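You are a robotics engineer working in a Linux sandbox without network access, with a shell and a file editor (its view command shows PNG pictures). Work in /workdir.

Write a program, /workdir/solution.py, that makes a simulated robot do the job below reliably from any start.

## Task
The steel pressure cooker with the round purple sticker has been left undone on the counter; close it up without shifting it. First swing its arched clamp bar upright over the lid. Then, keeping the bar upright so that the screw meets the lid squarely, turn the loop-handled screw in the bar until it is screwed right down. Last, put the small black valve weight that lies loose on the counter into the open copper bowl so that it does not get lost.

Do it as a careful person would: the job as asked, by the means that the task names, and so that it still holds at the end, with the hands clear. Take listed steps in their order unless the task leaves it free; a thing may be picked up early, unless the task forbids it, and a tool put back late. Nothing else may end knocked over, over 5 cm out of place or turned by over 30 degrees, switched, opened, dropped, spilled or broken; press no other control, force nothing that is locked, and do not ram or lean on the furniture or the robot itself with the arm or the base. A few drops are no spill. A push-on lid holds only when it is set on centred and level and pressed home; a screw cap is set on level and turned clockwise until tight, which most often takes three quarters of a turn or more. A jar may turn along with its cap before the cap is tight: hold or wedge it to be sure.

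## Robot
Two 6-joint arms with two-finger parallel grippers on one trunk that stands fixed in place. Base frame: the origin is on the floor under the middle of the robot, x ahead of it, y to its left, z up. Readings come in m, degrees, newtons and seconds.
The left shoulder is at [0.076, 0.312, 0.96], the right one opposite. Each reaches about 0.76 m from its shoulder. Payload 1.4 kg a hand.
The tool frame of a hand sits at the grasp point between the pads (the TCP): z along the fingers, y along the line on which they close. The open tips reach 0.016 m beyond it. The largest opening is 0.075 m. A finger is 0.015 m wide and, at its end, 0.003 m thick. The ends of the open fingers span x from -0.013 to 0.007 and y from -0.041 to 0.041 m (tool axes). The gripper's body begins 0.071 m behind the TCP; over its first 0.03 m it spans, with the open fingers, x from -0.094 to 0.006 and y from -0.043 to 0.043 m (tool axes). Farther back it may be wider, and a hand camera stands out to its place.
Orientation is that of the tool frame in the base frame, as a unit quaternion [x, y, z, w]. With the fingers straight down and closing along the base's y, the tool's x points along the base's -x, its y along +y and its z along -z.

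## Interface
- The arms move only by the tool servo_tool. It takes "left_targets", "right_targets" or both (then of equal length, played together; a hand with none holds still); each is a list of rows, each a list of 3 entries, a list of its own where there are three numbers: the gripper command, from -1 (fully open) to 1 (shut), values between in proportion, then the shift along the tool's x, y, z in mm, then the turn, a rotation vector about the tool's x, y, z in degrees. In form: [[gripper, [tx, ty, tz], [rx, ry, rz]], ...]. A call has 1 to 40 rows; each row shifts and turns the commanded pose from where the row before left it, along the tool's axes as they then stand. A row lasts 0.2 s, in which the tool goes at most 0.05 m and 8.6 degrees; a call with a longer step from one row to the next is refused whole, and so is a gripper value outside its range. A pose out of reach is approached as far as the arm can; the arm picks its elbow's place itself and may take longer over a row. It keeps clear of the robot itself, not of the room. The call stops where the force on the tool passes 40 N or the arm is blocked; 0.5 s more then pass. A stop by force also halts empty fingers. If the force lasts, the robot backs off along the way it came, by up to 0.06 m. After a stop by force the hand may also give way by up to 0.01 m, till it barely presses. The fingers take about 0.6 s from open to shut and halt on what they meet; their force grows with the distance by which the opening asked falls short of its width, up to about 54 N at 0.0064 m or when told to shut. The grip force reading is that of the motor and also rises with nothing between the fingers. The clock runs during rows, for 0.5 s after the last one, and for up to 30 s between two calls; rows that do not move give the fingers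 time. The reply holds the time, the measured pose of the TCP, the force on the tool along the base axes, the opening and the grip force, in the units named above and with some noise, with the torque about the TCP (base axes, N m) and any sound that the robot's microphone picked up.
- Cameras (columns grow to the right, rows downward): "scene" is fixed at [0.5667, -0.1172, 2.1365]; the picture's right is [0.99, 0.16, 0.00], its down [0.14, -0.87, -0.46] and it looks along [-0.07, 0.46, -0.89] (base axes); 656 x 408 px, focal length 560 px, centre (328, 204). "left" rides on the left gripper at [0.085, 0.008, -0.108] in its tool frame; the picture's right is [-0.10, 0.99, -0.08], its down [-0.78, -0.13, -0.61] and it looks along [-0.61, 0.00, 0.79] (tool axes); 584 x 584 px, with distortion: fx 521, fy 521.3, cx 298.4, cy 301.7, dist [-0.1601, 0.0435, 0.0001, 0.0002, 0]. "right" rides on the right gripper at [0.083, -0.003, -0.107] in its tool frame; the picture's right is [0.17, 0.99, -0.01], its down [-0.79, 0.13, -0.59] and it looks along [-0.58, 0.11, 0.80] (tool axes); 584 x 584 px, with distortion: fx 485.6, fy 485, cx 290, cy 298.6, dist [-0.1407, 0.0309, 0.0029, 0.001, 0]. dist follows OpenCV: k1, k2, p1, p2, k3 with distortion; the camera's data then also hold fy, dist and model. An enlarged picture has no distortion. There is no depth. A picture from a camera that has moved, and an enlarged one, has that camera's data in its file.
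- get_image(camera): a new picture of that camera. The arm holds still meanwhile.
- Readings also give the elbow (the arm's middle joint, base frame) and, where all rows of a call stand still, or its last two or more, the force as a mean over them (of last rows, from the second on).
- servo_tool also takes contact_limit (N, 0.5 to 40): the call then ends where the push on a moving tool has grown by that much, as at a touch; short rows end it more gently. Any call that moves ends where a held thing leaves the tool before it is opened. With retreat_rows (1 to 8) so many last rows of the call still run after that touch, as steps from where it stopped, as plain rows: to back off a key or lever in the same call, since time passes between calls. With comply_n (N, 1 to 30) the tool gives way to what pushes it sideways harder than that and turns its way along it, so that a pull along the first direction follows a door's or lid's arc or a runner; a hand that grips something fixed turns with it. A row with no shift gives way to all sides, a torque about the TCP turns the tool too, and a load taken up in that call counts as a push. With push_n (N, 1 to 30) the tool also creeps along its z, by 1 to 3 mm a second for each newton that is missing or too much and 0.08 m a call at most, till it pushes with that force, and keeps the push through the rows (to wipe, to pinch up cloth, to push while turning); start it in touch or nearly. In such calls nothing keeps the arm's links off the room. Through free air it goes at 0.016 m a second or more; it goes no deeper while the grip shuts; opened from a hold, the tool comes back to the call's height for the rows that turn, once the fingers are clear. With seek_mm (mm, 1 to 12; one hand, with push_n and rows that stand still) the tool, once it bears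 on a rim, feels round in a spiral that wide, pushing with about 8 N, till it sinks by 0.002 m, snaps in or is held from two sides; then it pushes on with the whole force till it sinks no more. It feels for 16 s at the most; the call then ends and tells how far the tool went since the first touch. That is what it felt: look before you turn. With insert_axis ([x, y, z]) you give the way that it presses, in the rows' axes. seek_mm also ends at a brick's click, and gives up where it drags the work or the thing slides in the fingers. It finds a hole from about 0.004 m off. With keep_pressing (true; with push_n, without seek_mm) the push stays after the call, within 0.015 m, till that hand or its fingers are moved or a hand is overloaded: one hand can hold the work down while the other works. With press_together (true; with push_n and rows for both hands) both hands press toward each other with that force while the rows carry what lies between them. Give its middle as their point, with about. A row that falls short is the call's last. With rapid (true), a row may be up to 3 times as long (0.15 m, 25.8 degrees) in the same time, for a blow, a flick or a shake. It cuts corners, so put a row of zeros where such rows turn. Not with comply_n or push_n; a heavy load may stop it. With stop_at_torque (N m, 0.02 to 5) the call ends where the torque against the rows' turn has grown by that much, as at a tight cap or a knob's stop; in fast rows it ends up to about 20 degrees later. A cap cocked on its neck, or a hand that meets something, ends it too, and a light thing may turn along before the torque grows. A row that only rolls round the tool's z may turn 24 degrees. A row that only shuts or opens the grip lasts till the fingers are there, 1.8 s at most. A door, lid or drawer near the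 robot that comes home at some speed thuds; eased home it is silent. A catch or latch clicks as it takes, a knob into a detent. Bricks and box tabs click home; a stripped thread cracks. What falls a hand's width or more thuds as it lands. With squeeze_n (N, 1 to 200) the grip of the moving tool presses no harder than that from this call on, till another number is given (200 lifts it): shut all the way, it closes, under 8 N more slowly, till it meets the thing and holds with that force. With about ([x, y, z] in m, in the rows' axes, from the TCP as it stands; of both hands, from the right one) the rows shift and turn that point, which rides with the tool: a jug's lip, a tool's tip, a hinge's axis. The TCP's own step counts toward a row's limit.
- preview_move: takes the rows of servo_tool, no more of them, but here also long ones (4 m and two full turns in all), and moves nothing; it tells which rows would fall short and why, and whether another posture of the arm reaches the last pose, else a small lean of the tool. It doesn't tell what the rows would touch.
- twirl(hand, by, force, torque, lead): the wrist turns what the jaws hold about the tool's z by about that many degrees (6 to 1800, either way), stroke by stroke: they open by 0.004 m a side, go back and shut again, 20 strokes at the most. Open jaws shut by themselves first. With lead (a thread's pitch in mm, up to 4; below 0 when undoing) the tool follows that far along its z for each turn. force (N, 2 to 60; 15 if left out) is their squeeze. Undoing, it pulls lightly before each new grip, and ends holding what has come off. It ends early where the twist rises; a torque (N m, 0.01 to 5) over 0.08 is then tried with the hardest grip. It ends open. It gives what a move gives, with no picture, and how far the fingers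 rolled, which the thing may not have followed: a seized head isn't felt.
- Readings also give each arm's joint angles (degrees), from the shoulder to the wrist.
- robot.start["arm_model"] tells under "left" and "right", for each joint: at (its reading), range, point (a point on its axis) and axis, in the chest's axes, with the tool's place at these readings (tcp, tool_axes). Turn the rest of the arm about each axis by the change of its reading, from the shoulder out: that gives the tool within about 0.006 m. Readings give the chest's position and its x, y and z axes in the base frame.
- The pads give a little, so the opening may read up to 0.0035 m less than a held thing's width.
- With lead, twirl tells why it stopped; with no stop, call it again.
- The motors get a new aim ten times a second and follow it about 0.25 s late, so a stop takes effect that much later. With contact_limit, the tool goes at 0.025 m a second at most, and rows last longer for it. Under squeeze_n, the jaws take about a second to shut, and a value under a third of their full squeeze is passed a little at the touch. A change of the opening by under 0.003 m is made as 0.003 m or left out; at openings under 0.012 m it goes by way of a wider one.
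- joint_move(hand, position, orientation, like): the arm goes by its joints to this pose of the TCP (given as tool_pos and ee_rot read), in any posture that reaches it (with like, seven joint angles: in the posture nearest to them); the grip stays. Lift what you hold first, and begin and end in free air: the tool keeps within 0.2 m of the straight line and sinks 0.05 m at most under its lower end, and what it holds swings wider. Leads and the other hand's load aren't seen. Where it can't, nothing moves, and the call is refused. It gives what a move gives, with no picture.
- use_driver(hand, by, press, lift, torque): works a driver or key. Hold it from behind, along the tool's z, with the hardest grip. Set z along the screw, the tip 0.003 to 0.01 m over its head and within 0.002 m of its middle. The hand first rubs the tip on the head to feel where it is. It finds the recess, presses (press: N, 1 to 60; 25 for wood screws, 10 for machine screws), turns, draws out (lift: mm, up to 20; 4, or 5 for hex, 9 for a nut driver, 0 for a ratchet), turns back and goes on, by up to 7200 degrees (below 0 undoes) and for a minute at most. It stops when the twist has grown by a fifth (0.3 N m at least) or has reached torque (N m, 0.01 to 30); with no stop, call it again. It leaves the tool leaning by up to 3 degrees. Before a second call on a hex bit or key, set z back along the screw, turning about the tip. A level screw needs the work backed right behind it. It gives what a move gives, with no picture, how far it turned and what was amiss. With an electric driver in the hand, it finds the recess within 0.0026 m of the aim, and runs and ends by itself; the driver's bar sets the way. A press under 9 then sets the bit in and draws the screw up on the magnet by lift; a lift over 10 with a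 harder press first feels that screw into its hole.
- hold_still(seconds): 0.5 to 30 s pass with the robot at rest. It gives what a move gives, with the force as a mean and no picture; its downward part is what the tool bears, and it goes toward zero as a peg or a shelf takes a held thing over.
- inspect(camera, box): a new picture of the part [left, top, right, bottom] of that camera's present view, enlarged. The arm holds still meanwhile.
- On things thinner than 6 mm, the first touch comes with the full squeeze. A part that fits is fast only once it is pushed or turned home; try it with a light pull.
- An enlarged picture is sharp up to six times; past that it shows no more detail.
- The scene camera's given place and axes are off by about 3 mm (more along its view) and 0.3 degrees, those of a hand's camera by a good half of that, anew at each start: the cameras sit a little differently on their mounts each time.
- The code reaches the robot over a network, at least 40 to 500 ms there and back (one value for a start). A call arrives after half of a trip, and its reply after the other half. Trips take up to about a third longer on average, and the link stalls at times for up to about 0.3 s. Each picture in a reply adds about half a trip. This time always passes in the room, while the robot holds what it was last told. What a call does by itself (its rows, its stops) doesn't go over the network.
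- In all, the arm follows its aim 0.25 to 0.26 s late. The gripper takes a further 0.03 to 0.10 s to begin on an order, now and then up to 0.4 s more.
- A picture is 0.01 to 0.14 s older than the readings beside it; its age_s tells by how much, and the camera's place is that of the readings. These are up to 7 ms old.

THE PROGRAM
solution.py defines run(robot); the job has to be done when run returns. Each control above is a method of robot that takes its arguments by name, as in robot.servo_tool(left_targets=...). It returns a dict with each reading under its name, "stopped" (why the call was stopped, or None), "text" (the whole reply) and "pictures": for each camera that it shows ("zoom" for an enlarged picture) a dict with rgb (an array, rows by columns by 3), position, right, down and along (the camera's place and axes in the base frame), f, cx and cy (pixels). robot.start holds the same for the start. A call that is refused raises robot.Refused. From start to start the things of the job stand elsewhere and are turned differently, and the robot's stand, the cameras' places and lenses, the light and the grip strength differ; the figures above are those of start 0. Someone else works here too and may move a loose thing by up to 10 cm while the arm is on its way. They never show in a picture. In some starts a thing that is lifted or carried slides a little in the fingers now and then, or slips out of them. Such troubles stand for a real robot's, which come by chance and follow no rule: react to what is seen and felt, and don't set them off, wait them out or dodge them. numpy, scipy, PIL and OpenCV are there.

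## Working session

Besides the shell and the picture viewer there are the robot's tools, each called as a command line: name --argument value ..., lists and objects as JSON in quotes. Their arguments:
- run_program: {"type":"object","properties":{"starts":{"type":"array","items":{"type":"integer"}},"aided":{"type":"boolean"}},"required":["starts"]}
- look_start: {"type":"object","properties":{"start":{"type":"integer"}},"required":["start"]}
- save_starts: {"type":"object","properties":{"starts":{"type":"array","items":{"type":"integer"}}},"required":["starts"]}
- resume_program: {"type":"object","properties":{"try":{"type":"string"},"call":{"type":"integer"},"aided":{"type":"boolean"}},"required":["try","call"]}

Start 0 reads:
time: 0.0
left_tool_pos: [0.2378, 0.4608, 1.0341]
left_ee_rot: [-0.003, 1.0, -0.002, 0.003]
left_contact_force: [-0.1, 0.5, 0.1]
left_torque: [0.0, -0.01, -0.02]
left_finger_gap: 0.075
left_gripper_force: 0.0
left_joint angles: [-36.2, 1.4, 0.0, 90.8, 87.7, 89.7, -35.8]
left_elbow: [0.0813, 0.316, 1.224]
right_tool_pos: [0.3983, -0.3001, 0.8842]
right_ee_rot: [0.0, 1.0, 0.005, 0.003]
right_contact_force: [1.4, -0.1, -0.5]
right_torque: [0.0, -0.01, 0.01]
right_finger_gap: 0.075
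right_gripper_force: 0.0
right_joint angles: [-0.3, 26.8, 0.0, 93.3, 59.6, 89.4, -0.2]
right_elbow: [0.199, -0.3009, 1.196]
chest position: [0.0001, 0.0001, 0.96]
chest axes: [[1.0, 0.0, 0.0], [0.0, 1.0, 0.0], [0.0, 0.0, 1.0]]
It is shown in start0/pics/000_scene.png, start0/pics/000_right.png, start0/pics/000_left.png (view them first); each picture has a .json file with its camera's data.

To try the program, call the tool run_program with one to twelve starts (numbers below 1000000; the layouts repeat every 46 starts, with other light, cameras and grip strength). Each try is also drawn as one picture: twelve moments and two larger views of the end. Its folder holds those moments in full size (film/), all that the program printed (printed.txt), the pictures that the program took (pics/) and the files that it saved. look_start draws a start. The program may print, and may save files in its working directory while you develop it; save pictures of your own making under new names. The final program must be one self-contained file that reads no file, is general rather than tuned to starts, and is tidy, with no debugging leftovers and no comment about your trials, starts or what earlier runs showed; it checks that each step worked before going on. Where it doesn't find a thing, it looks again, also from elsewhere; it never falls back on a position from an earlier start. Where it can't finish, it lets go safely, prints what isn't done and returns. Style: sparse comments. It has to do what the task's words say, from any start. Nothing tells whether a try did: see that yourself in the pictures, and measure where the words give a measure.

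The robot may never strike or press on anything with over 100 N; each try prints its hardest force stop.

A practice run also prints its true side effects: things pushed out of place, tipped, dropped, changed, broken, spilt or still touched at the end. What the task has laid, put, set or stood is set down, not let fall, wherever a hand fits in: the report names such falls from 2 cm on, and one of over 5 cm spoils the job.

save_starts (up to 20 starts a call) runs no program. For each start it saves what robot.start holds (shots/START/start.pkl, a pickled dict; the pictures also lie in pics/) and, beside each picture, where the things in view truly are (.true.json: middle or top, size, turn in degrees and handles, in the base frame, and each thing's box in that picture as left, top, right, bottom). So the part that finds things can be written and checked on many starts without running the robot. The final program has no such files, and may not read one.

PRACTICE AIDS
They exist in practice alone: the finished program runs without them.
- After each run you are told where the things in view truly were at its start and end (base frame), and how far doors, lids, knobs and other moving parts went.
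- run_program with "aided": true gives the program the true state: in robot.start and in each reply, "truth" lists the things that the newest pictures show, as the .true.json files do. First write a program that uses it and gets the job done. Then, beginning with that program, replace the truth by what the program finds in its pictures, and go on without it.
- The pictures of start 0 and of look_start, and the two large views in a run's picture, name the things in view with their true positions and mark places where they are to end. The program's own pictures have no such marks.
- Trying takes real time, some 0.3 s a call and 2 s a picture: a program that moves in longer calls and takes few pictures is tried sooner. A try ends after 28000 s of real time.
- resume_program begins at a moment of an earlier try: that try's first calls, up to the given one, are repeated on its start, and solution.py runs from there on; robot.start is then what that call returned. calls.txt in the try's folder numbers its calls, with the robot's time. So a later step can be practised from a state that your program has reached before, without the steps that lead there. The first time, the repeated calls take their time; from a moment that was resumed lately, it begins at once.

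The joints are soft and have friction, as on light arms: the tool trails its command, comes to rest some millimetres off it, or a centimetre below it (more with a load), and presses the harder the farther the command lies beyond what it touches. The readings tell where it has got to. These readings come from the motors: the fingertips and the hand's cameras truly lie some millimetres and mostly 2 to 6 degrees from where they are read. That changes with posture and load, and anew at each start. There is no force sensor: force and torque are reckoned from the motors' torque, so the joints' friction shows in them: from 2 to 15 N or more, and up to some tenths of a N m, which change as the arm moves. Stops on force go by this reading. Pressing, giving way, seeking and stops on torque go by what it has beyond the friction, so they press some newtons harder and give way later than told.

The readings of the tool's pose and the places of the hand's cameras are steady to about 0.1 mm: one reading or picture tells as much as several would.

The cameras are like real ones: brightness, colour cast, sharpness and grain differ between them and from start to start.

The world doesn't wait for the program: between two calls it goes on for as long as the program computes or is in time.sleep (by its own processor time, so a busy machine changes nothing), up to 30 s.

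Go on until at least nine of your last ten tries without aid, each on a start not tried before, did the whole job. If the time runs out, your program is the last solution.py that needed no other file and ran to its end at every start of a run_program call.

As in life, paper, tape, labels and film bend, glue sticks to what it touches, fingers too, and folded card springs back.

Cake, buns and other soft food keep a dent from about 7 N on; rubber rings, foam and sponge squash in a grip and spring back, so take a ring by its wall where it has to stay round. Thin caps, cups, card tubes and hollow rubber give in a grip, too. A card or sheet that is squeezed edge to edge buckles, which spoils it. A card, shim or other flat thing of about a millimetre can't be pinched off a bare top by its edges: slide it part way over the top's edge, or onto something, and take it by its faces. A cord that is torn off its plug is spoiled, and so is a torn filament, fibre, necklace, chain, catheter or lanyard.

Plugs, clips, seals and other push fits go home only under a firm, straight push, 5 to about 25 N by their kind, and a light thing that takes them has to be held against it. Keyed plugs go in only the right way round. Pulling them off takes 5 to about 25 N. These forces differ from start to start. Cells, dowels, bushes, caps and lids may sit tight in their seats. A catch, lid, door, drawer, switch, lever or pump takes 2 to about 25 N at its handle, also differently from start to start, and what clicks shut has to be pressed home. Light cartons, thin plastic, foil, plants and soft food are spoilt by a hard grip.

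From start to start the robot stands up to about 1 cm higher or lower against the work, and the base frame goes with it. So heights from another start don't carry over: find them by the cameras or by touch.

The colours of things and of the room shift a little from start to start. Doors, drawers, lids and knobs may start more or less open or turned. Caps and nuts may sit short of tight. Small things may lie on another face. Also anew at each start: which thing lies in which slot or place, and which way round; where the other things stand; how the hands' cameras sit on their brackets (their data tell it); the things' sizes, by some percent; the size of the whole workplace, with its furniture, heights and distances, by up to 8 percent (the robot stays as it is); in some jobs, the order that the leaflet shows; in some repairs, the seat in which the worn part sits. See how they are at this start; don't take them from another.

```bash
cd /workdir; ls -laR . | head -50; cat start0/pics/*.json; nproc; free -g; python3 -c "import cv2, numpy, scipy; print(cv2.__version__, numpy.__version__, scipy.__version__)"
```

```text
.:
total 16
drwxr-xr-x  4 agent agent 4096 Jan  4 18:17 .
drwxr-xr-x 22 root  root  4096 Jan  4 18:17 ..
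drwxr-xr-x  2 agent agent 4096 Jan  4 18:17 pics
drwxr-xr-x  3 agent agent 4096 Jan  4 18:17 start0

./pics:
total 8
drwxr-xr-x 2 agent agent 4096 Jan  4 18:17 .
drwxr-xr-x 4 agent agent 4096 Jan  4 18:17 ..

./start0:
total 12
drwxr-xr-x 3 agent agent 4096 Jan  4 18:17 .
drwxr-xr-x 4 agent agent 4096 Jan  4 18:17 ..
drwxr-xr-x 2 agent agent 4096 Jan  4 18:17 pics

./start0/pics:
total 1260
drwxr-xr-x 2 agent agent   4096 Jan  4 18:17 .
drwxr-xr-x 3 agent agent   4096 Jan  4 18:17 ..
-rw-r--r-- 1 agent agent    276 Jan  1  1970 000_left.json
-rw-r--r-- 1 agent agent 380723 Jan  1  1970 000_left.png
-rw-r--r-- 1 agent agent    274 Jan  1  1970 000_right.json
-rw-r--r-- 1 agent agent 435872 Jan  1  1970 000_right.png
-rw-r--r-- 1 agent agent    195 Jan  1  1970 000_scene.json
-rw-r--r-- 1 agent agent 449773 Jan  1  1970 000_scene.png
{"position": [0.1509, 0.4689, 1.1408], "right": [0.0968, 0.9923, 0.0769], "down": [0.7811, -0.1237, 0.6119], "along": [0.6168, 0.0008, -0.7871], "f": 521.0, "cx": 298.4, "cy": 301.7, "fy": 521.3, "dist": [-0.1601, 0.0435, 0.0001, 0.0002, 0], "model": "radial", "age_s": 0.062}{"position": [0.3134, -0.306, 0.9919], "right": [-0.1713, 0.985, 0.0192], "down": [0.7896, 0.1256, 0.6007], "along": [0.5892, 0.1181, -0.7992], "f": 485.6, "cx": 290.0, "cy": 298.6, "fy": 485.0, "dist": [-0.1407, 0.0309, 0.0029, 0.001, 0], "model": "radial", "age_s": 0.092}{"position": [0.5667, -0.1172, 2.1365], "right": [0.987, 0.161, 0.0], "down": [0.1426, -0.8745, -0.4636], "along": [-0.0746, 0.4576, -0.886], "f": 560.5, "cx": 328.0, "cy": 204.0, "age_s": 0.081}2
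               total        used        free      shared  buff/cache   available
Mem:               3           0           3           0           0           3
Swap:              0           0           0
4.12.0 2.3.5 1.16.1
```

View /workdir/start0/pics/000_scene.png

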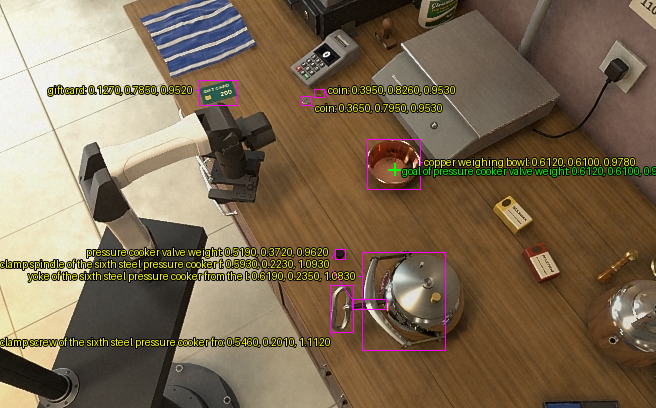

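View /workdir/start0/pics/000_right.png

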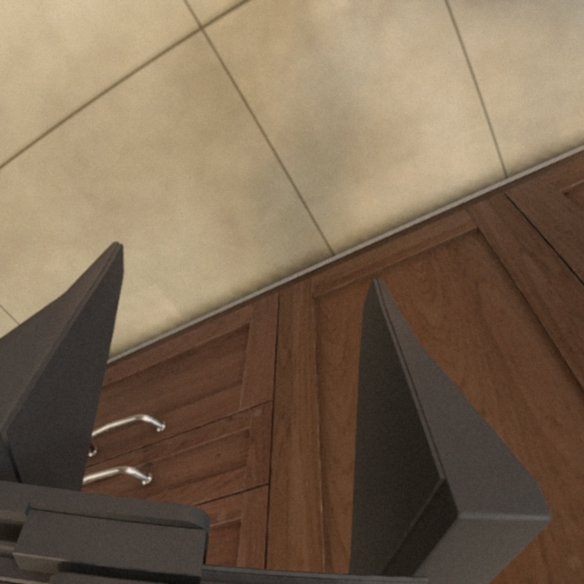

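View /workdir/start0/pics/000_left.png

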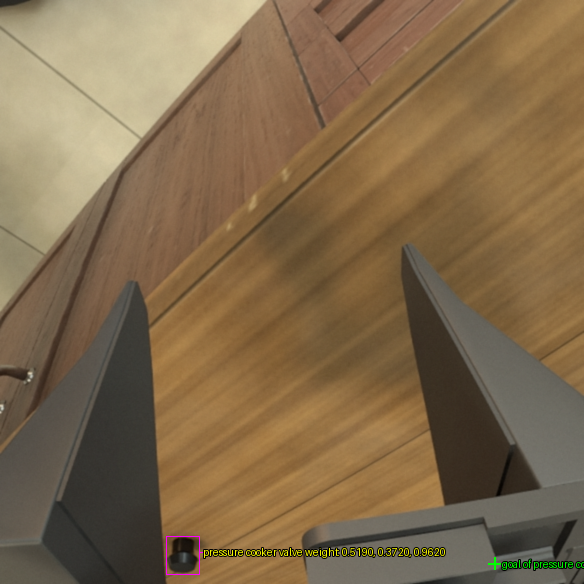

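save_starts --starts '[0,1,2,3,4,5,6,7,8,9,10,11,12,13,14,15,16,17,18,19]'

```text
shots/0: start.pkl, pics/000_scene.true.json, pics/000_right.true.json, pics/000_left.true.json
shots/1: start.pkl, pics/000_scene.true.json, pics/000_right.true.json, pics/000_left.true.json
shots/2: start.pkl, pics/000_scene.true.json, pics/000_right.true.json, pics/000_left.true.json
shots/3: start.pkl, pics/000_scene.true.json, pics/000_right.true.json, pics/000_left.true.json
shots/4: start.pkl, pics/000_scene.true.json, pics/000_right.true.json, pics/000_left.true.json
shots/5: start.pkl, pics/000_scene.true.json, pics/000_right.true.json, pics/000_left.true.json
shots/6: start.pkl, pics/000_scene.true.json, pics/000_right.true.json, pics/000_left.true.json
shots/7: start.pkl, pics/000_scene.true.json, pics/000_right.true.json, pics/000_left.true.json
shots/8: start.pkl, pics/000_scene.true.json, pics/000_right.true.json, pics/000_left.true.json
shots/9: start.pkl, pics/000_scene.true.json, pics/000_right.true.json, pics/000_left.true.json
shots/10: start.pkl, pics/000_scene.true.json, pics/000_right.true.json, pics/000_left.true.json
shots/11: start.pkl, pics/000_scene.true.json, pics/000_right.true.json, pics/000_left.true.json
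shots/12: start.pkl, pics/000_scene.true.json, pics/000_right.true.json, pics/000_left.true.json
shots/13: start.pkl, pics/000_scene.true.json, pics/000_right.true.json, pics/000_left.true.json
shots/14: start.pkl, pics/000_scene.true.json, pics/000_right.true.json, pics/000_left.true.json
shots/15: start.pkl, pics/000_scene.true.json, pics/000_right.true.json, pics/000_left.true.json
shots/16: start.pkl, pics/000_scene.true.json, pics/000_right.true.json, pics/000_left.true.json
shots/17: start.pkl, pics/000_scene.true.json, pics/000_right.true.json, pics/000_left.true.json
shots/18: start.pkl, pics/000_scene.true.json, pics/000_right.true.json, pics/000_left.true.json
shots/19: start.pkl, pics/000_scene.true.json, pics/000_right.true.json, pics/000_left.true.json
```

look_start --start 1

```text
time: 0.0
left_tool_pos: [0.3054, 0.3004, 0.8843]
left_ee_rot: [0.0, 1.0, -0.003, 0.0]
left_contact_force: [-0.8, 0.1, -0.2]
left_torque: [-0.03, 0.0, 0.01]
left_finger_gap: 0.075
left_gripper_force: 0.0
left_joint angles: [-0.3, 7.9, 0.0, 118.4, 53.6, 89.7, -0.3]
left_elbow: [0.116, 0.3, 1.221]
right_tool_pos: [0.3956, -0.3005, 0.8843]
right_ee_rot: [-0.004, 1.0, -0.004, -0.002]
right_contact_force: [1.0, -1.0, 0.2]
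right_torque: [0.02, -0.03, 0.0]
right_finger_gap: 0.075
right_gripper_force: 0.1
right_joint angles: [0.2, 26.7, 0.0, 93.5, 60.0, 90.4, -0.3]
right_elbow: [0.1989, -0.2999, 1.1962]
chest position: [0.0002, 0.0, 0.9599]
chest axes: [[1.0, 0.0, 0.0], [0.0, 1.0, 0.0], [0.0, 0.0, 1.0]]
pictures: runs/002_start1/pics/000_scene.png, runs/002_start1/pics/000_right.png, runs/002_start1/pics/000_left.png
```

save_starts --starts '[20,21,22,23,24,25,26,27,28,29,30,31,32,33,34,35,36,37,38,39]'

```text
shots/20: start.pkl, pics/000_scene.true.json, pics/000_right.true.json, pics/000_left.true.json
shots/21: start.pkl, pics/000_scene.true.json, pics/000_right.true.json, pics/000_left.true.json
shots/22: start.pkl, pics/000_scene.true.json, pics/000_right.true.json, pics/000_left.true.json
shots/23: start.pkl, pics/000_scene.true.json, pics/000_right.true.json, pics/000_left.true.json
shots/24: start.pkl, pics/000_scene.true.json, pics/000_right.true.json, pics/000_left.true.json
shots/25: start.pkl, pics/000_scene.true.json, pics/000_right.true.json, pics/000_left.true.json
shots/26: start.pkl, pics/000_scene.true.json, pics/000_right.true.json, pics/000_left.true.json
shots/27: start.pkl, pics/000_scene.true.json, pics/000_right.true.json, pics/000_left.true.json
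shots/28: start.pkl, pics/000_scene.true.json, pics/000_right.true.json, pics/000_left.true.json
shots/29: start.pkl, pics/000_scene.true.json, pics/000_right.true.json, pics/000_left.true.json
shots/30: start.pkl, pics/000_scene.true.json, pics/000_right.true.json, pics/000_left.true.json
shots/31: start.pkl, pics/000_scene.true.json, pics/000_right.true.json, pics/000_left.true.json
shots/32: start.pkl, pics/000_scene.true.json, pics/000_right.true.json, pics/000_left.true.json
shots/33: start.pkl, pics/000_scene.true.json, pics/000_right.true.json, pics/000_left.true.json
shots/34: start.pkl, pics/000_scene.true.json, pics/000_right.true.json, pics/000_left.true.json
shots/35: start.pkl, pics/000_scene.true.json, pics/000_right.true.json, pics/000_left.true.json
shots/36: start.pkl, pics/000_scene.true.json, pics/000_right.true.json, pics/000_left.true.json
shots/37: start.pkl, pics/000_scene.true.json, pics/000_right.true.json, pics/000_left.true.json
shots/38: start.pkl, pics/000_scene.true.json, pics/000_right.true.json, pics/000_left.true.json
shots/39: start.pkl, pics/000_scene.true.json, pics/000_right.true.json, pics/000_left.true.json
```

```bash
cd /workdir; ls shots/0 shots/0/pics; cat shots/0/pics/000_scene.true.json; echo; cat shots/1/pics/000_scene.true.json; echo; python3 -c "
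import pickle
s=pickle.load(open('shots/0/start.pkl','rb'))
for k,v in s.items():
    if k=='pictures':
        for c,p in v.items(): print(c,{a:(b.shape if a=='rgb' else b) for a,b in p.items()})
    else: print(k,repr(v))
"
```

```text
shots/0:
pics
start.pkl

shots/0/pics:
000_left.json
000_left.png
000_left.true.json
000_right.json
000_right.png
000_right.true.json
000_scene.json
000_scene.png
000_scene.true.json
{"time_s": 0.0, "things": [{"name": "yoke of the sixth steel pressure cooker from the l", "centre": [0.619, 0.235, 1.083], "handles": [[0.629, 0.184, 1.087]], "moves": "turns", "axis": [0.43, -0.91, 0.0], "pivot": [0.7, 0.273, 1.05], "now": 70.0, "shut_open": [0.0, 70.0], "box": [362, 252, 445, 350]}, {"name": "clamp screw of the sixth steel pressure cooker fro", "centre": [0.546, 0.201, 1.112], "handles": [[0.533, 0.195, 1.117]], "moves": "turns", "axis": [-0.85, -0.4, 0.34], "pivot": [0.56, 0.208, 1.106], "now": 1023.1, "shut_open": [0.0, 1080.0], "box": [330, 285, 353, 332]}, {"name": "pressure cooker valve weight", "centre": [0.519, 0.372, 0.962], "size": [0.022, 0.022, 0.02], "yaw": 104.0, "tilt": 0, "foot_top_z": [0.952, 0.972], "box": [335, 249, 345, 259]}, {"name": "copper weighing bowl", "centre": [0.612, 0.61, 0.978], "size": [0.127, 0.121, 0.053], "yaw": -168.0, "tilt": 0, "foot_top_z": [0.952, 1.005], "box": [367, 139, 420, 189]}, {"name": "gift card", "centre": [0.127, 0.785, 0.952], "size": [0.091, 0.057, 0.001], "yaw": 29.0, "tilt": 0, "foot_top_z": [0.952, 0.953], "box": [199, 80, 237, 105]}, {"name": "coin", "centre": [0.365, 0.795, 0.953], "size": [0.026, 0.026, 0.002], "yaw": 129.0, "tilt": 180, "foot_top_z": [0.952, 0.954], "box": [301, 96, 311, 105]}, {"name": "coin", "centre": [0.395, 0.826, 0.953], "size": [0.026, 0.026, 0.002], "yaw":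 -51.0, "tilt": 0, "foot_top_z": [0.952, 0.954], "box": [314, 89, 324, 97]}, {"name": "clamp spindle of the sixth steel pressure cooker f", "centre": [0.593, 0.223, 1.093], "moves": "slides", "axis": [-0.85, -0.4, 0.34], "now": 0.015, "shut_open": [0.0, 0.017], "box": [352, 299, 386, 309]}]}
{"time_s": 0.0, "things": [{"name": "yoke of the sixth steel pressure cooker from the l", "centre": [0.536, 0.337, 1.003], "handles": [[0.579, 0.317, 1.007]], "moves": "turns", "axis": [0.98, -0.2, 0.0], "pivot": [0.552, 0.418, 0.973], "now": 70.0, "shut_open": [0.0, 70.0], "box": [294, 222, 371, 318]}, {"name": "clamp screw of the sixth steel pressure cooker fro", "centre": [0.521, 0.264, 1.03], "handles": [[0.518, 0.252, 1.035]], "moves": "turns", "axis": [-0.19, -0.92, 0.34], "pivot": [0.524, 0.279, 1.025], "now": 1023.1, "shut_open": [0.0, 1080.0], "box": [263, 221, 293, 254]}, {"name": "pressure cooker valve weight", "centre": [0.389, 0.52, 0.892], "size": [0.02, 0.02, 0.019], "yaw": -156.0, "tilt": 0, "foot_top_z": [0.883, 0.901], "box": [404, 221, 413, 231]}, {"name": "copper weighing bowl", "centre": [0.459, 0.779, 0.907], "size": [0.117, 0.111, 0.049], "yaw": -63.0, "tilt": 0, "foot_top_z": [0.883, 0.932], "box": [496, 254, 552, 309]}, {"name": "clamp spindle of the sixth steel pressure cooker f", "centre": [0.53, 0.311, 1.013], "moves": "slides", "axis": [-0.19, -0.92, 0.34], "now": 0.0138, "shut_open": [0.0, 0.016], "box": [285, 240, 316, 261]}, {"name": "steel pressure cooker", "centre": [0.552, 0.418, 0.951], "size": [0.181, 0.154, 0.137], "yaw": -12.0, "tilt": 0, "foot_top_z": [0.883, 1.02], "box": [310, 238, 388, 319]}, {"name": "pressure cooker lid", "centre": [0.552, 0.418, 1.039], "size": [0.12, 0.12, 0.044], "yaw": -12.0, "tilt": 0, "foot_top_z": [1.017, 1.061], "box":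 [319, 243, 380, 304]}, {"name": "left stock cupboard door", "centre": [0.315, 0.496, 0.504], "handles": [[0.392, 0.323, 0.734]], "moves": "turns", "axis": [0.0, 0.0, -1.0], "pivot": [0.173, 0.662, 0.503], "now": 0.0, "shut_open": [0.0, 108.0]}]}
stopped None
text 'time: 0.0\nleft_tool_pos: [0.2378, 0.4608, 1.0341]\nleft_ee_rot: [-0.003, 1.0, -0.002, 0.003]\nleft_contact_force: [-0.1, 0.5, 0.1]\nleft_torque: [0.0, -0.01, -0.02]\nleft_finger_gap: 0.075\nleft_gripper_force: 0.0\nleft_joint angles: [-36.2, 1.4, 0.0, 90.8, 87.7, 89.7, -35.8]\nleft_elbow: [0.0813, 0.316, 1.224]\nright_tool_pos: [0.3983, -0.3001, 0.8842]\nright_ee_rot: [0.0, 1.0, 0.005, 0.003]\nright_contact_force: [1.4, -0.1, -0.5]\nright_torque: [0.0, -0.01, 0.01]\nright_finger_gap: 0.075\nright_gripper_force: 0.0\nright_joint angles: [-0.3, 26.8, 0.0, 93.3, 59.6, 89.4, -0.2]\nright_elbow: [0.199, -0.3009, 1.196]\nchest position: [0.0001, 0.0001, 0.96]\nchest axes: [[1.0, 0.0, 0.0], [0.0, 1.0, 0.0], [0.0, 0.0, 1.0]]'
time 0.0
left_tool_pos [0.2378, 0.4608, 1.0341]
left_ee_rot [-0.003, 1.0, -0.002, 0.003]
left_contact_force [-0.1, 0.5, 0.1]
left_torque [0.0, -0.01, -0.02]
left_finger_gap 0.075
left_gripper_force 0.0
left_joint angles [-36.2, 1.4, 0.0, 90.8, 87.7, 89.7, -35.8]
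left_elbow [0.0813, 0.316, 1.224]
right_tool_pos [0.3983, -0.3001, 0.8842]
right_ee_rot [0.0, 1.0, 0.005, 0.003]
right_contact_force [1.4, -0.1, -0.5]
right_torque [0.0, -0.01, 0.01]
right_finger_gap 0.075
right_gripper_force 0.0
right_joint angles [-0.3, 26.8, 0.0, 93.3, 59.6, 89.4, -0.2]
right_elbow [0.199, -0.3009, 1.196]
chest position [0.0001, 0.0001, 0.96]
chest axes [[1.0, 0.0, 0.0], [0.0, 1.0, 0.0], [0.0, 0.0, 1.0]]
scene {'position': array([ 0.5667, -0.1172,  2.1365]), 'right': array([0.987, 0.161, 0.   ]), 'down': array([ 0.1426, -0.8745, -0.4636]), 'along': array([-0.0746,  0.4576, -0.886 ]), 'f': 560.5, 'cx': 328.0, 'cy': 204.0, 'age_s': 0.081, 'rgb': (408, 656, 3)}
right {'position': array([ 0.3134, -0.306 ,  0.9919]), 'right': array([-0.1713,  0.985 ,  0.0192]), 'down': array([0.7896, 0.1256, 0.6007]), 'along': array([ 0.5892,  0.1181, -0.7992]), 'f': 485.6, 'cx': 290.0, 'cy': 298.6, 'fy': 485.0, 'dist': array([-0.1407,  0.0309,  0.0029,  0.001 ,  0.    ]), 'model': 'radial', 'age_s': 0.092, 'rgb': (584, 584, 3)}
left {'position': array([0.1509, 0.4689, 1.1408]), 'right': array([0.0968, 0.9923, 0.0769]), 'down': array([ 0.7811, -0.1237,  0.6119]), 'along': array([ 0.6168,  0.0008, -0.7871]), 'f': 521.0, 'cx': 298.4, 'cy': 301.7, 'fy': 521.3, 'dist': array([-1.601e-01,  4.350e-02,  1.000e-04,  2.000e-04,  0.000e+00]), 'model': 'radial', 'age_s': 0.062, 'rgb': (584, 584, 3)}
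arm_model {'left': {'at': [-36.18, 1.38, 0.0, 90.81, 87.66, 89.65, -35.83], 'range': [[-148.0, 173.0], [-88.0, 118.0], [0.0, 0.0], [2.0, 175.0], [-88.0, 88.0], [2.0, 178.0], [-118.0, 118.0]], 'point': [[0.06, 0.3, -0.0409], [0.0762, 0.3118, 0.0], [0.0762, 0.3118, 0.0], [0.0813, 0.3156, 0.2639], [0.2808, 0.4614, 0.3145], [0.3128, 0.4849, 0.2406], [0.2811, 0.4615, 0.2052]], 'axis': [[0.0, 0.0, -1.0], [-0.5904, 0.8071, 0.0], [0.0, 0.0, 0.0], [-0.5904, 0.8071, 0.0], [-0.5904, 0.8071, 0.0], [0.8071, 0.5904, 0.0026], [-0.0056, 0.0034, 1.0]], 'slides': [False, False, False, False, False, False, False], 'tcp': [0.2378, 0.4607, 0.074], 'tool_axes': [[-1.0, -0.0062, -0.0056], [-0.0062, 1.0, -0.0034], [0.0056, -0.0034, -1.0]]}, 'right': {'at': [-0.27, 26.77, 0.0, 93.3, 59.65, 89.4, -0.23], 'range': [[-148.0, 173.0], [-88.0, 118.0], [0.0, 0.0], [2.0, 175.0], [-88.0, 88.0], [2.0, 178.0], [-118.0, 118.0]], 'point': [[0.06, -0.3, -0.0409], [0.08, -0.3001, 0.0], [0.08, -0.3001, 0.0], [0.1989, -0.3006, 0.2357], [0.441, -0.3017, 0.1649], [0.4809, -0.302, 0.0911], [0.4415, -0.3014, 0.0556]], 'axis': [[0.0, 0.0, 1.0], [0.0046, 1.0, 0.0], [0.0, 0.0, 0.0], [0.0046, 1.0, 0.0], [0.0046, 1.0, 0.0], [-1.0, 0.0046, -0.005], [0.005, 0.0104, -0.9999]], 'slides': [False, False, False, False, False, False, False], 'tcp': [0.3982, -0.3, -0.0756], 'tool_axes': [[-1.0, 0.0006, -0.005], [0.0005, 0.9999, 0.0104], [0.005, 0.0104, -0.9999]]}}
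```

View /workdir/runs/002_start1/pics/000_scene.png

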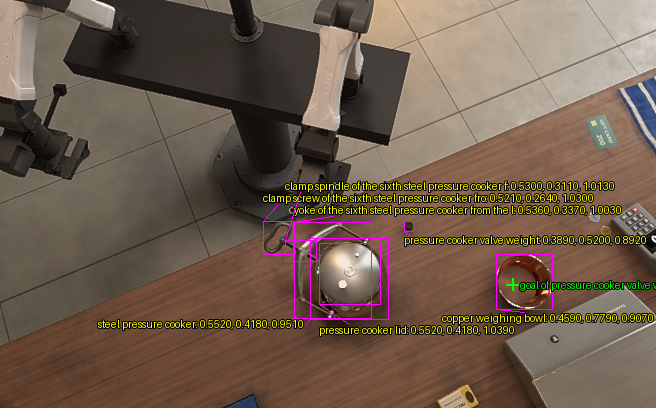

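save_starts --starts '[40,41,42,43,44,45,46,47,48,49,50,51,52,53,54,55,56,57,58,59]'

```text
shots/40: start.pkl, pics/000_scene.true.json, pics/000_right.true.json, pics/000_left.true.json
shots/41: start.pkl, pics/000_scene.true.json, pics/000_right.true.json, pics/000_left.true.json
shots/42: start.pkl, pics/000_scene.true.json, pics/000_right.true.json, pics/000_left.true.json
shots/43: start.pkl, pics/000_scene.true.json, pics/000_right.true.json, pics/000_left.true.json
shots/44: start.pkl, pics/000_scene.true.json, pics/000_right.true.json, pics/000_left.true.json
shots/45: start.pkl, pics/000_scene.true.json, pics/000_right.true.json, pics/000_left.true.json
shots/46: start.pkl, pics/000_scene.true.json, pics/000_right.true.json, pics/000_left.true.json
shots/47: start.pkl, pics/000_scene.true.json, pics/000_right.true.json, pics/000_left.true.json
shots/48: start.pkl, pics/000_scene.true.json, pics/000_right.true.json, pics/000_left.true.json
shots/49: start.pkl, pics/000_scene.true.json, pics/000_right.true.json, pics/000_left.true.json
shots/50: start.pkl, pics/000_scene.true.json, pics/000_right.true.json, pics/000_left.true.json
shots/51: start.pkl, pics/000_scene.true.json, pics/000_right.true.json, pics/000_left.true.json
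shots/52: start.pkl, pics/000_scene.true.json, pics/000_right.true.json, pics/000_left.true.json
shots/53: start.pkl, pics/000_scene.true.json, pics/000_right.true.json, pics/000_left.true.json
shots/54: start.pkl, pics/000_scene.true.json, pics/000_right.true.json, pics/000_left.true.json
shots/55: start.pkl, pics/000_scene.true.json, pics/000_right.true.json, pics/000_left.true.json
shots/56: start.pkl, pics/000_scene.true.json, pics/000_right.true.json, pics/000_left.true.json
shots/57: start.pkl, pics/000_scene.true.json, pics/000_right.true.json, pics/000_left.true.json
shots/58: start.pkl, pics/000_scene.true.json, pics/000_right.true.json, pics/000_left.true.json
shots/59: start.pkl, pics/000_scene.true.json, pics/000_right.true.json, pics/000_left.true.json
```

```bash
cd /workdir; mkdir -p dev tmp; cat > dev/common.py <<'E'
import pickle, json, numpy as np, cv2, glob, os
def load(s):
    st=pickle.load(open(f'/workdir/shots/{s}/start.pkl','rb'))
    th={}
    for c in ['left','right','scene']:
        for t in json.load(open(f'/workdir/shots/{s}/pics/000_{c}.true.json'))['things']:
            th[t['name']]=t if c=='scene' else {k:v for k,v in t.items() if k!='box'}
    return st,th
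def pick(th,key):
    for n,t in th.items():
        if n.startswith(key): return t
def starts():
    return sorted(int(os.path.basename(p)) for p in glob.glob('/workdir/shots/*'))
def montage(ims,cols,path):
    h=max(i.shape[0] for i in ims); w=max(i.shape[1] for i in ims)
    rows=(len(ims)+cols-1)//cols
    M=np.zeros((rows*h,cols*w,3),np.uint8)
    for k,i in enumerate(ims):
        M[k//cols*h:k//cols*h+i.shape[0],k%cols*w:k%cols*w+i.shape[1]]=i
    cv2.imwrite(path,M[...,::-1])
E
cat > dev/tab.py <<'E'
from common import *
np.set_printoptions(precision=3,suppress=True,linewidth=200)
for s in starts():
    st,th=load(s)
    y=pick(th,'yoke');sc=pick(th,'clamp screw');w=pick(th,'pressure cooker valve');b=pick(th,'copper');c=pick(th,'steel pressure')
    print(s,'piv',y and y['pivot'],'ax',y and round(np.degrees(np.arctan2(y['axis'][1],y['axis'][0]))),y and y['now'],'scr',sc and (round(np.degrees(np.arctan2(sc['axis'][1],sc['axis'][0]))),sc['now']),'w',w and (w['centre'],w['size'][0],w['tilt']),'b',b and b['centre'][:2],'L',st['left_tool_pos'][2],'R',st['right_tool_pos'][2], st['pictures']['scene']['rgb'].shape[:2])
E
cd dev; python3 tab.py; python3 -c "
from common import *
for k in range(0,48,12):
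    ims=[]
    for s in range(k,k+12):
        im=load(s)[0]['pictures']['scene']['rgb'].copy(); cv2.putText(im,str(s),(5,25),0,1,(255,255,0),2); ims.append(im)
    montage(ims,3,f'/workdir/tmp/m{k}.png')
"
```

```text
0 piv [0.7, 0.273, 1.05] ax -65 70.0 scr (-155, 1023.1) w ([0.519, 0.372, 0.962], 0.022, 0) b [0.612, 0.61] L 1.0341 R 0.8842 (408, 656)
1 piv [0.552, 0.418, 0.973] ax -12 70.0 scr (-102, 1023.1) w ([0.389, 0.52, 0.892], 0.02, 0) b [0.459, 0.779] L 0.8843 R 0.8843 (408, 656)
2 piv [0.688, 0.024, 0.949] ax -58 70.0 scr (-149, 1023.1) w ([0.741, 0.152, 0.87], 0.02, 0) b [0.802, 0.301] L 0.8874 R 0.8844 (408, 656)
3 piv [0.648, -0.137, 0.919] ax -45 70.0 scr (-135, 1023.1) w ([0.665, 0.125, 0.843], 0.019, 0) b [0.779, 0.165] L 0.8903 R 0.8842 (408, 656)
4 piv [0.621, -0.136, 1.024] ax -135 70.0 scr (135, 1023.1) w ([0.553, 0.037, 0.938], 0.022, 0) b [0.749, 0.194] L 0.8852 R 0.8843 (408, 656)
5 piv [0.593, -0.123, 0.907] ax -104 70.0 scr (165, 1023.1) w ([0.675, -0.04, 0.831], 0.019, 0) b [0.621, 0.11] L 0.8877 R 0.8847 (408, 656)
6 piv [0.538, -0.031, 0.951] ax -38 70.0 scr (-128, 1023.1) w ([0.408, 0.079, 0.871], 0.02, 0) b [0.705, 0.115] L 0.887 R 0.8852 (408, 656)
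7 piv [0.693, -0.012, 0.95] ax -91 70.0 scr (179, 1023.1) w ([0.589, 0.103, 0.871], 0.02, 0) b [0.814, 0.272] L 0.8838 R 0.8843 (408, 656)
8 piv [0.536, -0.058, 0.921] ax -80 70.0 scr (-170, 1023.1) w ([0.442, 0.116, 0.845], 0.019, 0) b [0.722, 0.067] L 0.8854 R 0.8842 (408, 656)
9 piv [0.522, 0.403, 1.02] ax -41 70.0 scr (-131, 1023.1) w ([0.332, 0.531, 0.934], 0.022, 0) b [0.406, 0.758] L 1.0347 R 0.8839 (408, 656)
10 piv [0.669, 0.011, 1.031] ax -121 70.0 scr (149, 1023.1) w ([0.533, 0.21, 0.945], 0.022, 0) b [0.744, 0.327] L 0.8855 R 0.8843 (408, 656)
11 piv [0.495, 0.522, 1.051] ax 4 70.0 scr (-86, 1023.1) w ([0.333, 0.55, 0.964], 0.022, 0) b [0.41, 0.752] L 0.8887 R 0.884 (408, 656)
12 piv [0.707, -0.012, 0.931] ax -49 70.0 scr (-139, 1023.1) w ([0.611, 0.133, 0.854], 0.02, 0) b [0.809, 0.255] L 0.8926 R 0.8746 (408, 656)
13 piv [0.697, -0.037, 1.043] ax -117 70.0 scr (153, 1023.1) w ([0.675, 0.193, 0.955], 0.022, 0) b [0.766, 0.351] L 0.8846 R 0.8848 (408, 656)
14 piv [0.691, 0.001, 0.926] ax -103 70.0 scr (168, 1023.1) w ([0.556, 0.141, 0.848], 0.02, 0) b [0.792, 0.186] L 0.8878 R 0.8841 (408, 656)
15 piv [0.716, 0.327, 1.074] ax -34 70.0 scr (-124, 1023.1) w ([0.506, 0.424, 0.985], 0.023, 0) b [0.643, 0.548] L 0.8863 R 0.884 (408, 656)
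16 piv [0.623, -0.195, 1.063] ax -91 70.0 scr (179, 1023.1) w ([0.53, 0.103, 0.974], 0.023, 0) b [0.786, 0.104] L 1.032 R 1.0347 (408, 656)
17 piv [0.673, -0.088, 0.925] ax -105 70.0 scr (165, 1023.1) w ([0.693, 0.063, 0.848], 0.02, 0) b [0.803, 0.155] L 0.8856 R 0.8842 (408, 656)
18 piv [0.646, -0.038, 0.929] ax -55 70.0 scr (-145, 1023.1) w ([0.605, 0.178, 0.851], 0.02, 0) b [0.764, 0.245] L 0.8856 R 0.8847 (408, 656)
19 piv [0.682, -0.057, 1.028] ax -88 70.0 scr (-178, 1023.1) w ([0.753, 0.107, 0.943], 0.022, 0) b [0.778, 0.231] L 0.8849 R 0.8846 (408, 656)
20 piv [0.544, 0.302, 1.063] ax -45 70.0 scr (-135, 1023.1) w ([0.52, 0.438, 0.974], 0.023, 0) b [0.729, 0.436] L 1.0327 R 1.0343 (408, 656)
21 piv [0.691, -0.032, 0.951] ax -93 70.0 scr (177, 1023.1) w ([0.598, 0.139, 0.872], 0.02, 0) b [0.792, 0.221] L 0.887 R 0.8845 (408, 656)
22 piv [0.606, -0.234, 1.065] ax -112 70.0 scr (158, 1023.1) w ([0.656, -0.041, 0.976], 0.023, 0) b [0.669, 0.109] L 1.0329 R 1.0343 (408, 656)
23 piv [0.704, -0.096, 1.021] ax -87 70.0 scr (-177, 1023.1) w ([0.751, 0.052, 0.935], 0.022, 0) b [0.792, 0.263] L 0.8852 R 0.8845 (408, 656)
24 piv [0.694, 0.052, 1.047] ax -119 70.0 scr (151, 1023.1) w ([0.65, 0.2, 0.959], 0.022, 0) b [0.768, 0.436] L 0.8858 R 0.8848 (408, 656)
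25 piv [0.689, -0.015, 0.915] ax -94 70.0 scr (176, 1023.1) w ([0.588, 0.129, 0.838], 0.02, 0) b [0.722, 0.179] L 0.8867 R 0.8853 (408, 656)
26 piv [0.691, 0.063, 0.937] ax -65 70.0 scr (-155, 1023.1) w ([0.559, 0.267, 0.859], 0.02, 0) b [0.701, 0.349] L 0.8849 R 0.8844 (408, 656)
27 piv [0.666, 0.012, 1.04] ax -94 70.0 scr (176, 1023.1) w ([0.56, 0.243, 0.953], 0.022, 0) b [0.713, 0.292] L 0.8893 R 0.8843 (408, 656)
28 piv [0.551, 0.463, 1.011] ax -44 70.0 scr (-134, 1023.1) w ([0.332, 0.519, 0.926], 0.022, 0) b [0.467, 0.738] L 0.8852 R 0.8844 (408, 656)
29 piv [0.684, 0.017, 0.969] ax -131 70.0 scr (140, 1023.1) w ([0.687, 0.212, 0.889], 0.02, 0) b [0.782, 0.297] L 0.8984 R 0.8846 (408, 656)
30 piv [0.667, 0.041, 1.049] ax -36 70.0 scr (-126, 1023.1) w ([0.514, 0.208, 0.961], 0.022, 0) b [0.718, 0.385] L 0.8849 R 0.8843 (408, 656)
31 piv [0.527, -0.11, 0.943] ax -32 70.0 scr (-122, 1023.1) w ([0.405, 0.024, 0.865], 0.02, 0) b [0.659, 0.177] L 0.8843 R 0.8764 (408, 656)
32 piv [0.673, -0.116, 0.926] ax -151 70.0 scr (119, 1023.1) w ([0.622, 0.053, 0.848], 0.02, 0) b [0.811, 0.15] L 0.8858 R 0.8844 (408, 656)
33 piv [0.484, -0.524, 0.955] ax 173 70.0 scr (83, 1023.1) w ([0.559, -0.345, 0.875], 0.02, 0) b [0.723, -0.471] L 0.8876 R 0.8857 (408, 656)
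34 piv [0.551, 0.45, 0.937] ax -49 70.0 scr (-138, 1023.1) w ([0.444, 0.587, 0.859], 0.02, 0) b [0.614, 0.639] L 0.886 R 0.884 (408, 656)
35 piv [0.66, 0.303, 1.027] ax -52 70.0 scr (-142, 1023.1) w ([0.674, 0.461, 0.941], 0.022, 0) b [0.478, 0.56] L 1.0341 R 0.8841 (408, 656)
36 piv [0.646, -0.07, 1.017] ax -85 70.0 scr (-175, 1023.1) w ([0.699, 0.141, 0.932], 0.022, 0) b [0.75, 0.253] L 0.8854 R 0.8843 (408, 656)
37 piv [0.75, 0.114, 1.043] ax -77 70.0 scr (-166, 1023.1) w ([0.603, 0.324, 0.956], 0.022, 0) b [0.643, 0.457] L 1.0346 R 0.8841 (408, 656)
38 piv [0.589, -0.126, 1.066] ax -146 70.0 scr (124, 1023.1) w ([0.446, 0.065, 0.977], 0.022, 0) b [0.714, 0.07] L 1.0331 R 1.0339 (408, 656)
39 piv [0.638, -0.169, 0.961] ax -142 70.0 scr (128, 1023.1) w ([0.634, 0.025, 0.881], 0.02, 0) b [0.788, 0.129] L 0.8854 R 0.885 (408, 656)
40 piv [0.728, 0.022, 0.943] ax -50 70.0 scr (-140, 1023.1) w ([0.678, 0.244, 0.864], 0.02, 0) b [0.798, 0.31] L 0.885 R 0.8844 (408, 656)
41 piv [0.538, 0.406, 1.042] ax -12 70.0 scr (-102, 1023.1) w ([0.435, 0.598, 0.956], 0.022, 0) b [0.374, 0.722] L 1.0341 R 0.8839 (408, 656)
42 piv [0.719, 0.317, 1.058] ax -98 70.0 scr (172, 1023.1) w ([0.751, 0.469, 0.968], 0.023, 0) b [0.549, 0.687] L 0.8846 R 0.8841 (408, 656)
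43 piv [0.603, 0.183, 1.075] ax -39 70.0 scr (-129, 1023.1) w ([0.58, 0.502, 0.985], 0.023, 0) b [0.739, 0.459] L 1.0333 R 1.0348 (408, 656)
44 piv [0.708, 0.019, 1.067] ax -139 70.0 scr (131, 1023.1) w ([0.586, 0.105, 0.978], 0.022, 0) b [0.771, 0.369] L 0.8852 R 0.8843 (408, 656)
45 piv [0.663, -0.05, 1.018] ax -100 70.0 scr (170, 1023.1) w ([0.629, 0.192, 0.932], 0.022, 0) b [0.804, 0.123] L 0.8854 R 0.8845 (408, 656)
46 piv [0.7, 0.273, 1.05] ax -65 70.0 scr (-155, 1023.1) w ([0.519, 0.372, 0.962], 0.022, 0) b [0.612, 0.61] L 1.0339 R 0.8844 (408, 656)
47 piv [0.552, 0.418, 0.973] ax -12 70.0 scr (-102, 1023.1) w ([0.389, 0.52, 0.892], 0.02, 0) b [0.459, 0.779] L 0.8843 R 0.8841 (408, 656)
48 piv [0.688, 0.024, 0.949] ax -58 70.0 scr (-149, 1023.1) w ([0.741, 0.152, 0.87], 0.02, 0) b [0.802, 0.301] L 0.8875 R 0.8841 (408, 656)
49 piv [0.648, -0.137, 0.919] ax -45 70.0 scr (-135, 1023.1) w ([0.665, 0.125, 0.843], 0.019, 0) b [0.779, 0.165] L 0.8899 R 0.8845 (408, 656)
50 piv [0.621, -0.136, 1.024] ax -135 70.0 scr (135, 1023.1) w ([0.553, 0.037, 0.938], 0.022, 0) b [0.749, 0.194] L 0.8854 R 0.8846 (408, 656)
51 piv [0.593, -0.123, 0.907] ax -104 70.0 scr (165, 1023.1) w ([0.675, -0.04, 0.831], 0.019, 0) b [0.621, 0.11] L 0.8881 R 0.884 (408, 656)
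52 piv [0.538, -0.031, 0.951] ax -38 70.0 scr (-128, 1023.1) w ([0.408, 0.079, 0.871], 0.02, 0) b [0.705, 0.115] L 0.8872 R 0.8855 (408, 656)
53 piv [0.693, -0.012, 0.95] ax -91 70.0 scr (179, 1023.1) w ([0.589, 0.103, 0.871], 0.02, 0) b [0.814, 0.272] L 0.8848 R 0.8842 (408, 656)
54 piv [0.536, -0.058, 0.921] ax -80 70.0 scr (-170, 1023.1) w ([0.442, 0.116, 0.845], 0.019, 0) b [0.722, 0.067] L 0.8853 R 0.8841 (408, 656)
55 piv [0.522, 0.403, 1.02] ax -41 70.0 scr (-131, 1023.1) w ([0.332, 0.531, 0.934], 0.022, 0) b [0.406, 0.758] L 1.0348 R 0.8842 (408, 656)
56 piv [0.669, 0.011, 1.031] ax -121 70.0 scr (149, 1023.1) w ([0.533, 0.21, 0.945], 0.022, 0) b [0.744, 0.327] L 0.8855 R 0.8844 (408, 656)
57 piv [0.495, 0.522, 1.051] ax 4 70.0 scr (-86, 1023.1) w ([0.333, 0.55, 0.964], 0.022, 0) b [0.41, 0.752] L 0.8888 R 0.8842 (408, 656)
58 piv [0.707, -0.012, 0.931] ax -49 70.0 scr (-139, 1023.1) w ([0.611, 0.133, 0.854], 0.02, 0) b [0.809, 0.255] L 0.8929 R 0.8746 (408, 656)
59 piv [0.697, -0.037, 1.043] ax -117 70.0 scr (153, 1023.1) w ([0.675, 0.193, 0.955], 0.022, 0) b [0.766, 0.351] L 0.8857 R 0.8855 (408, 656)
```

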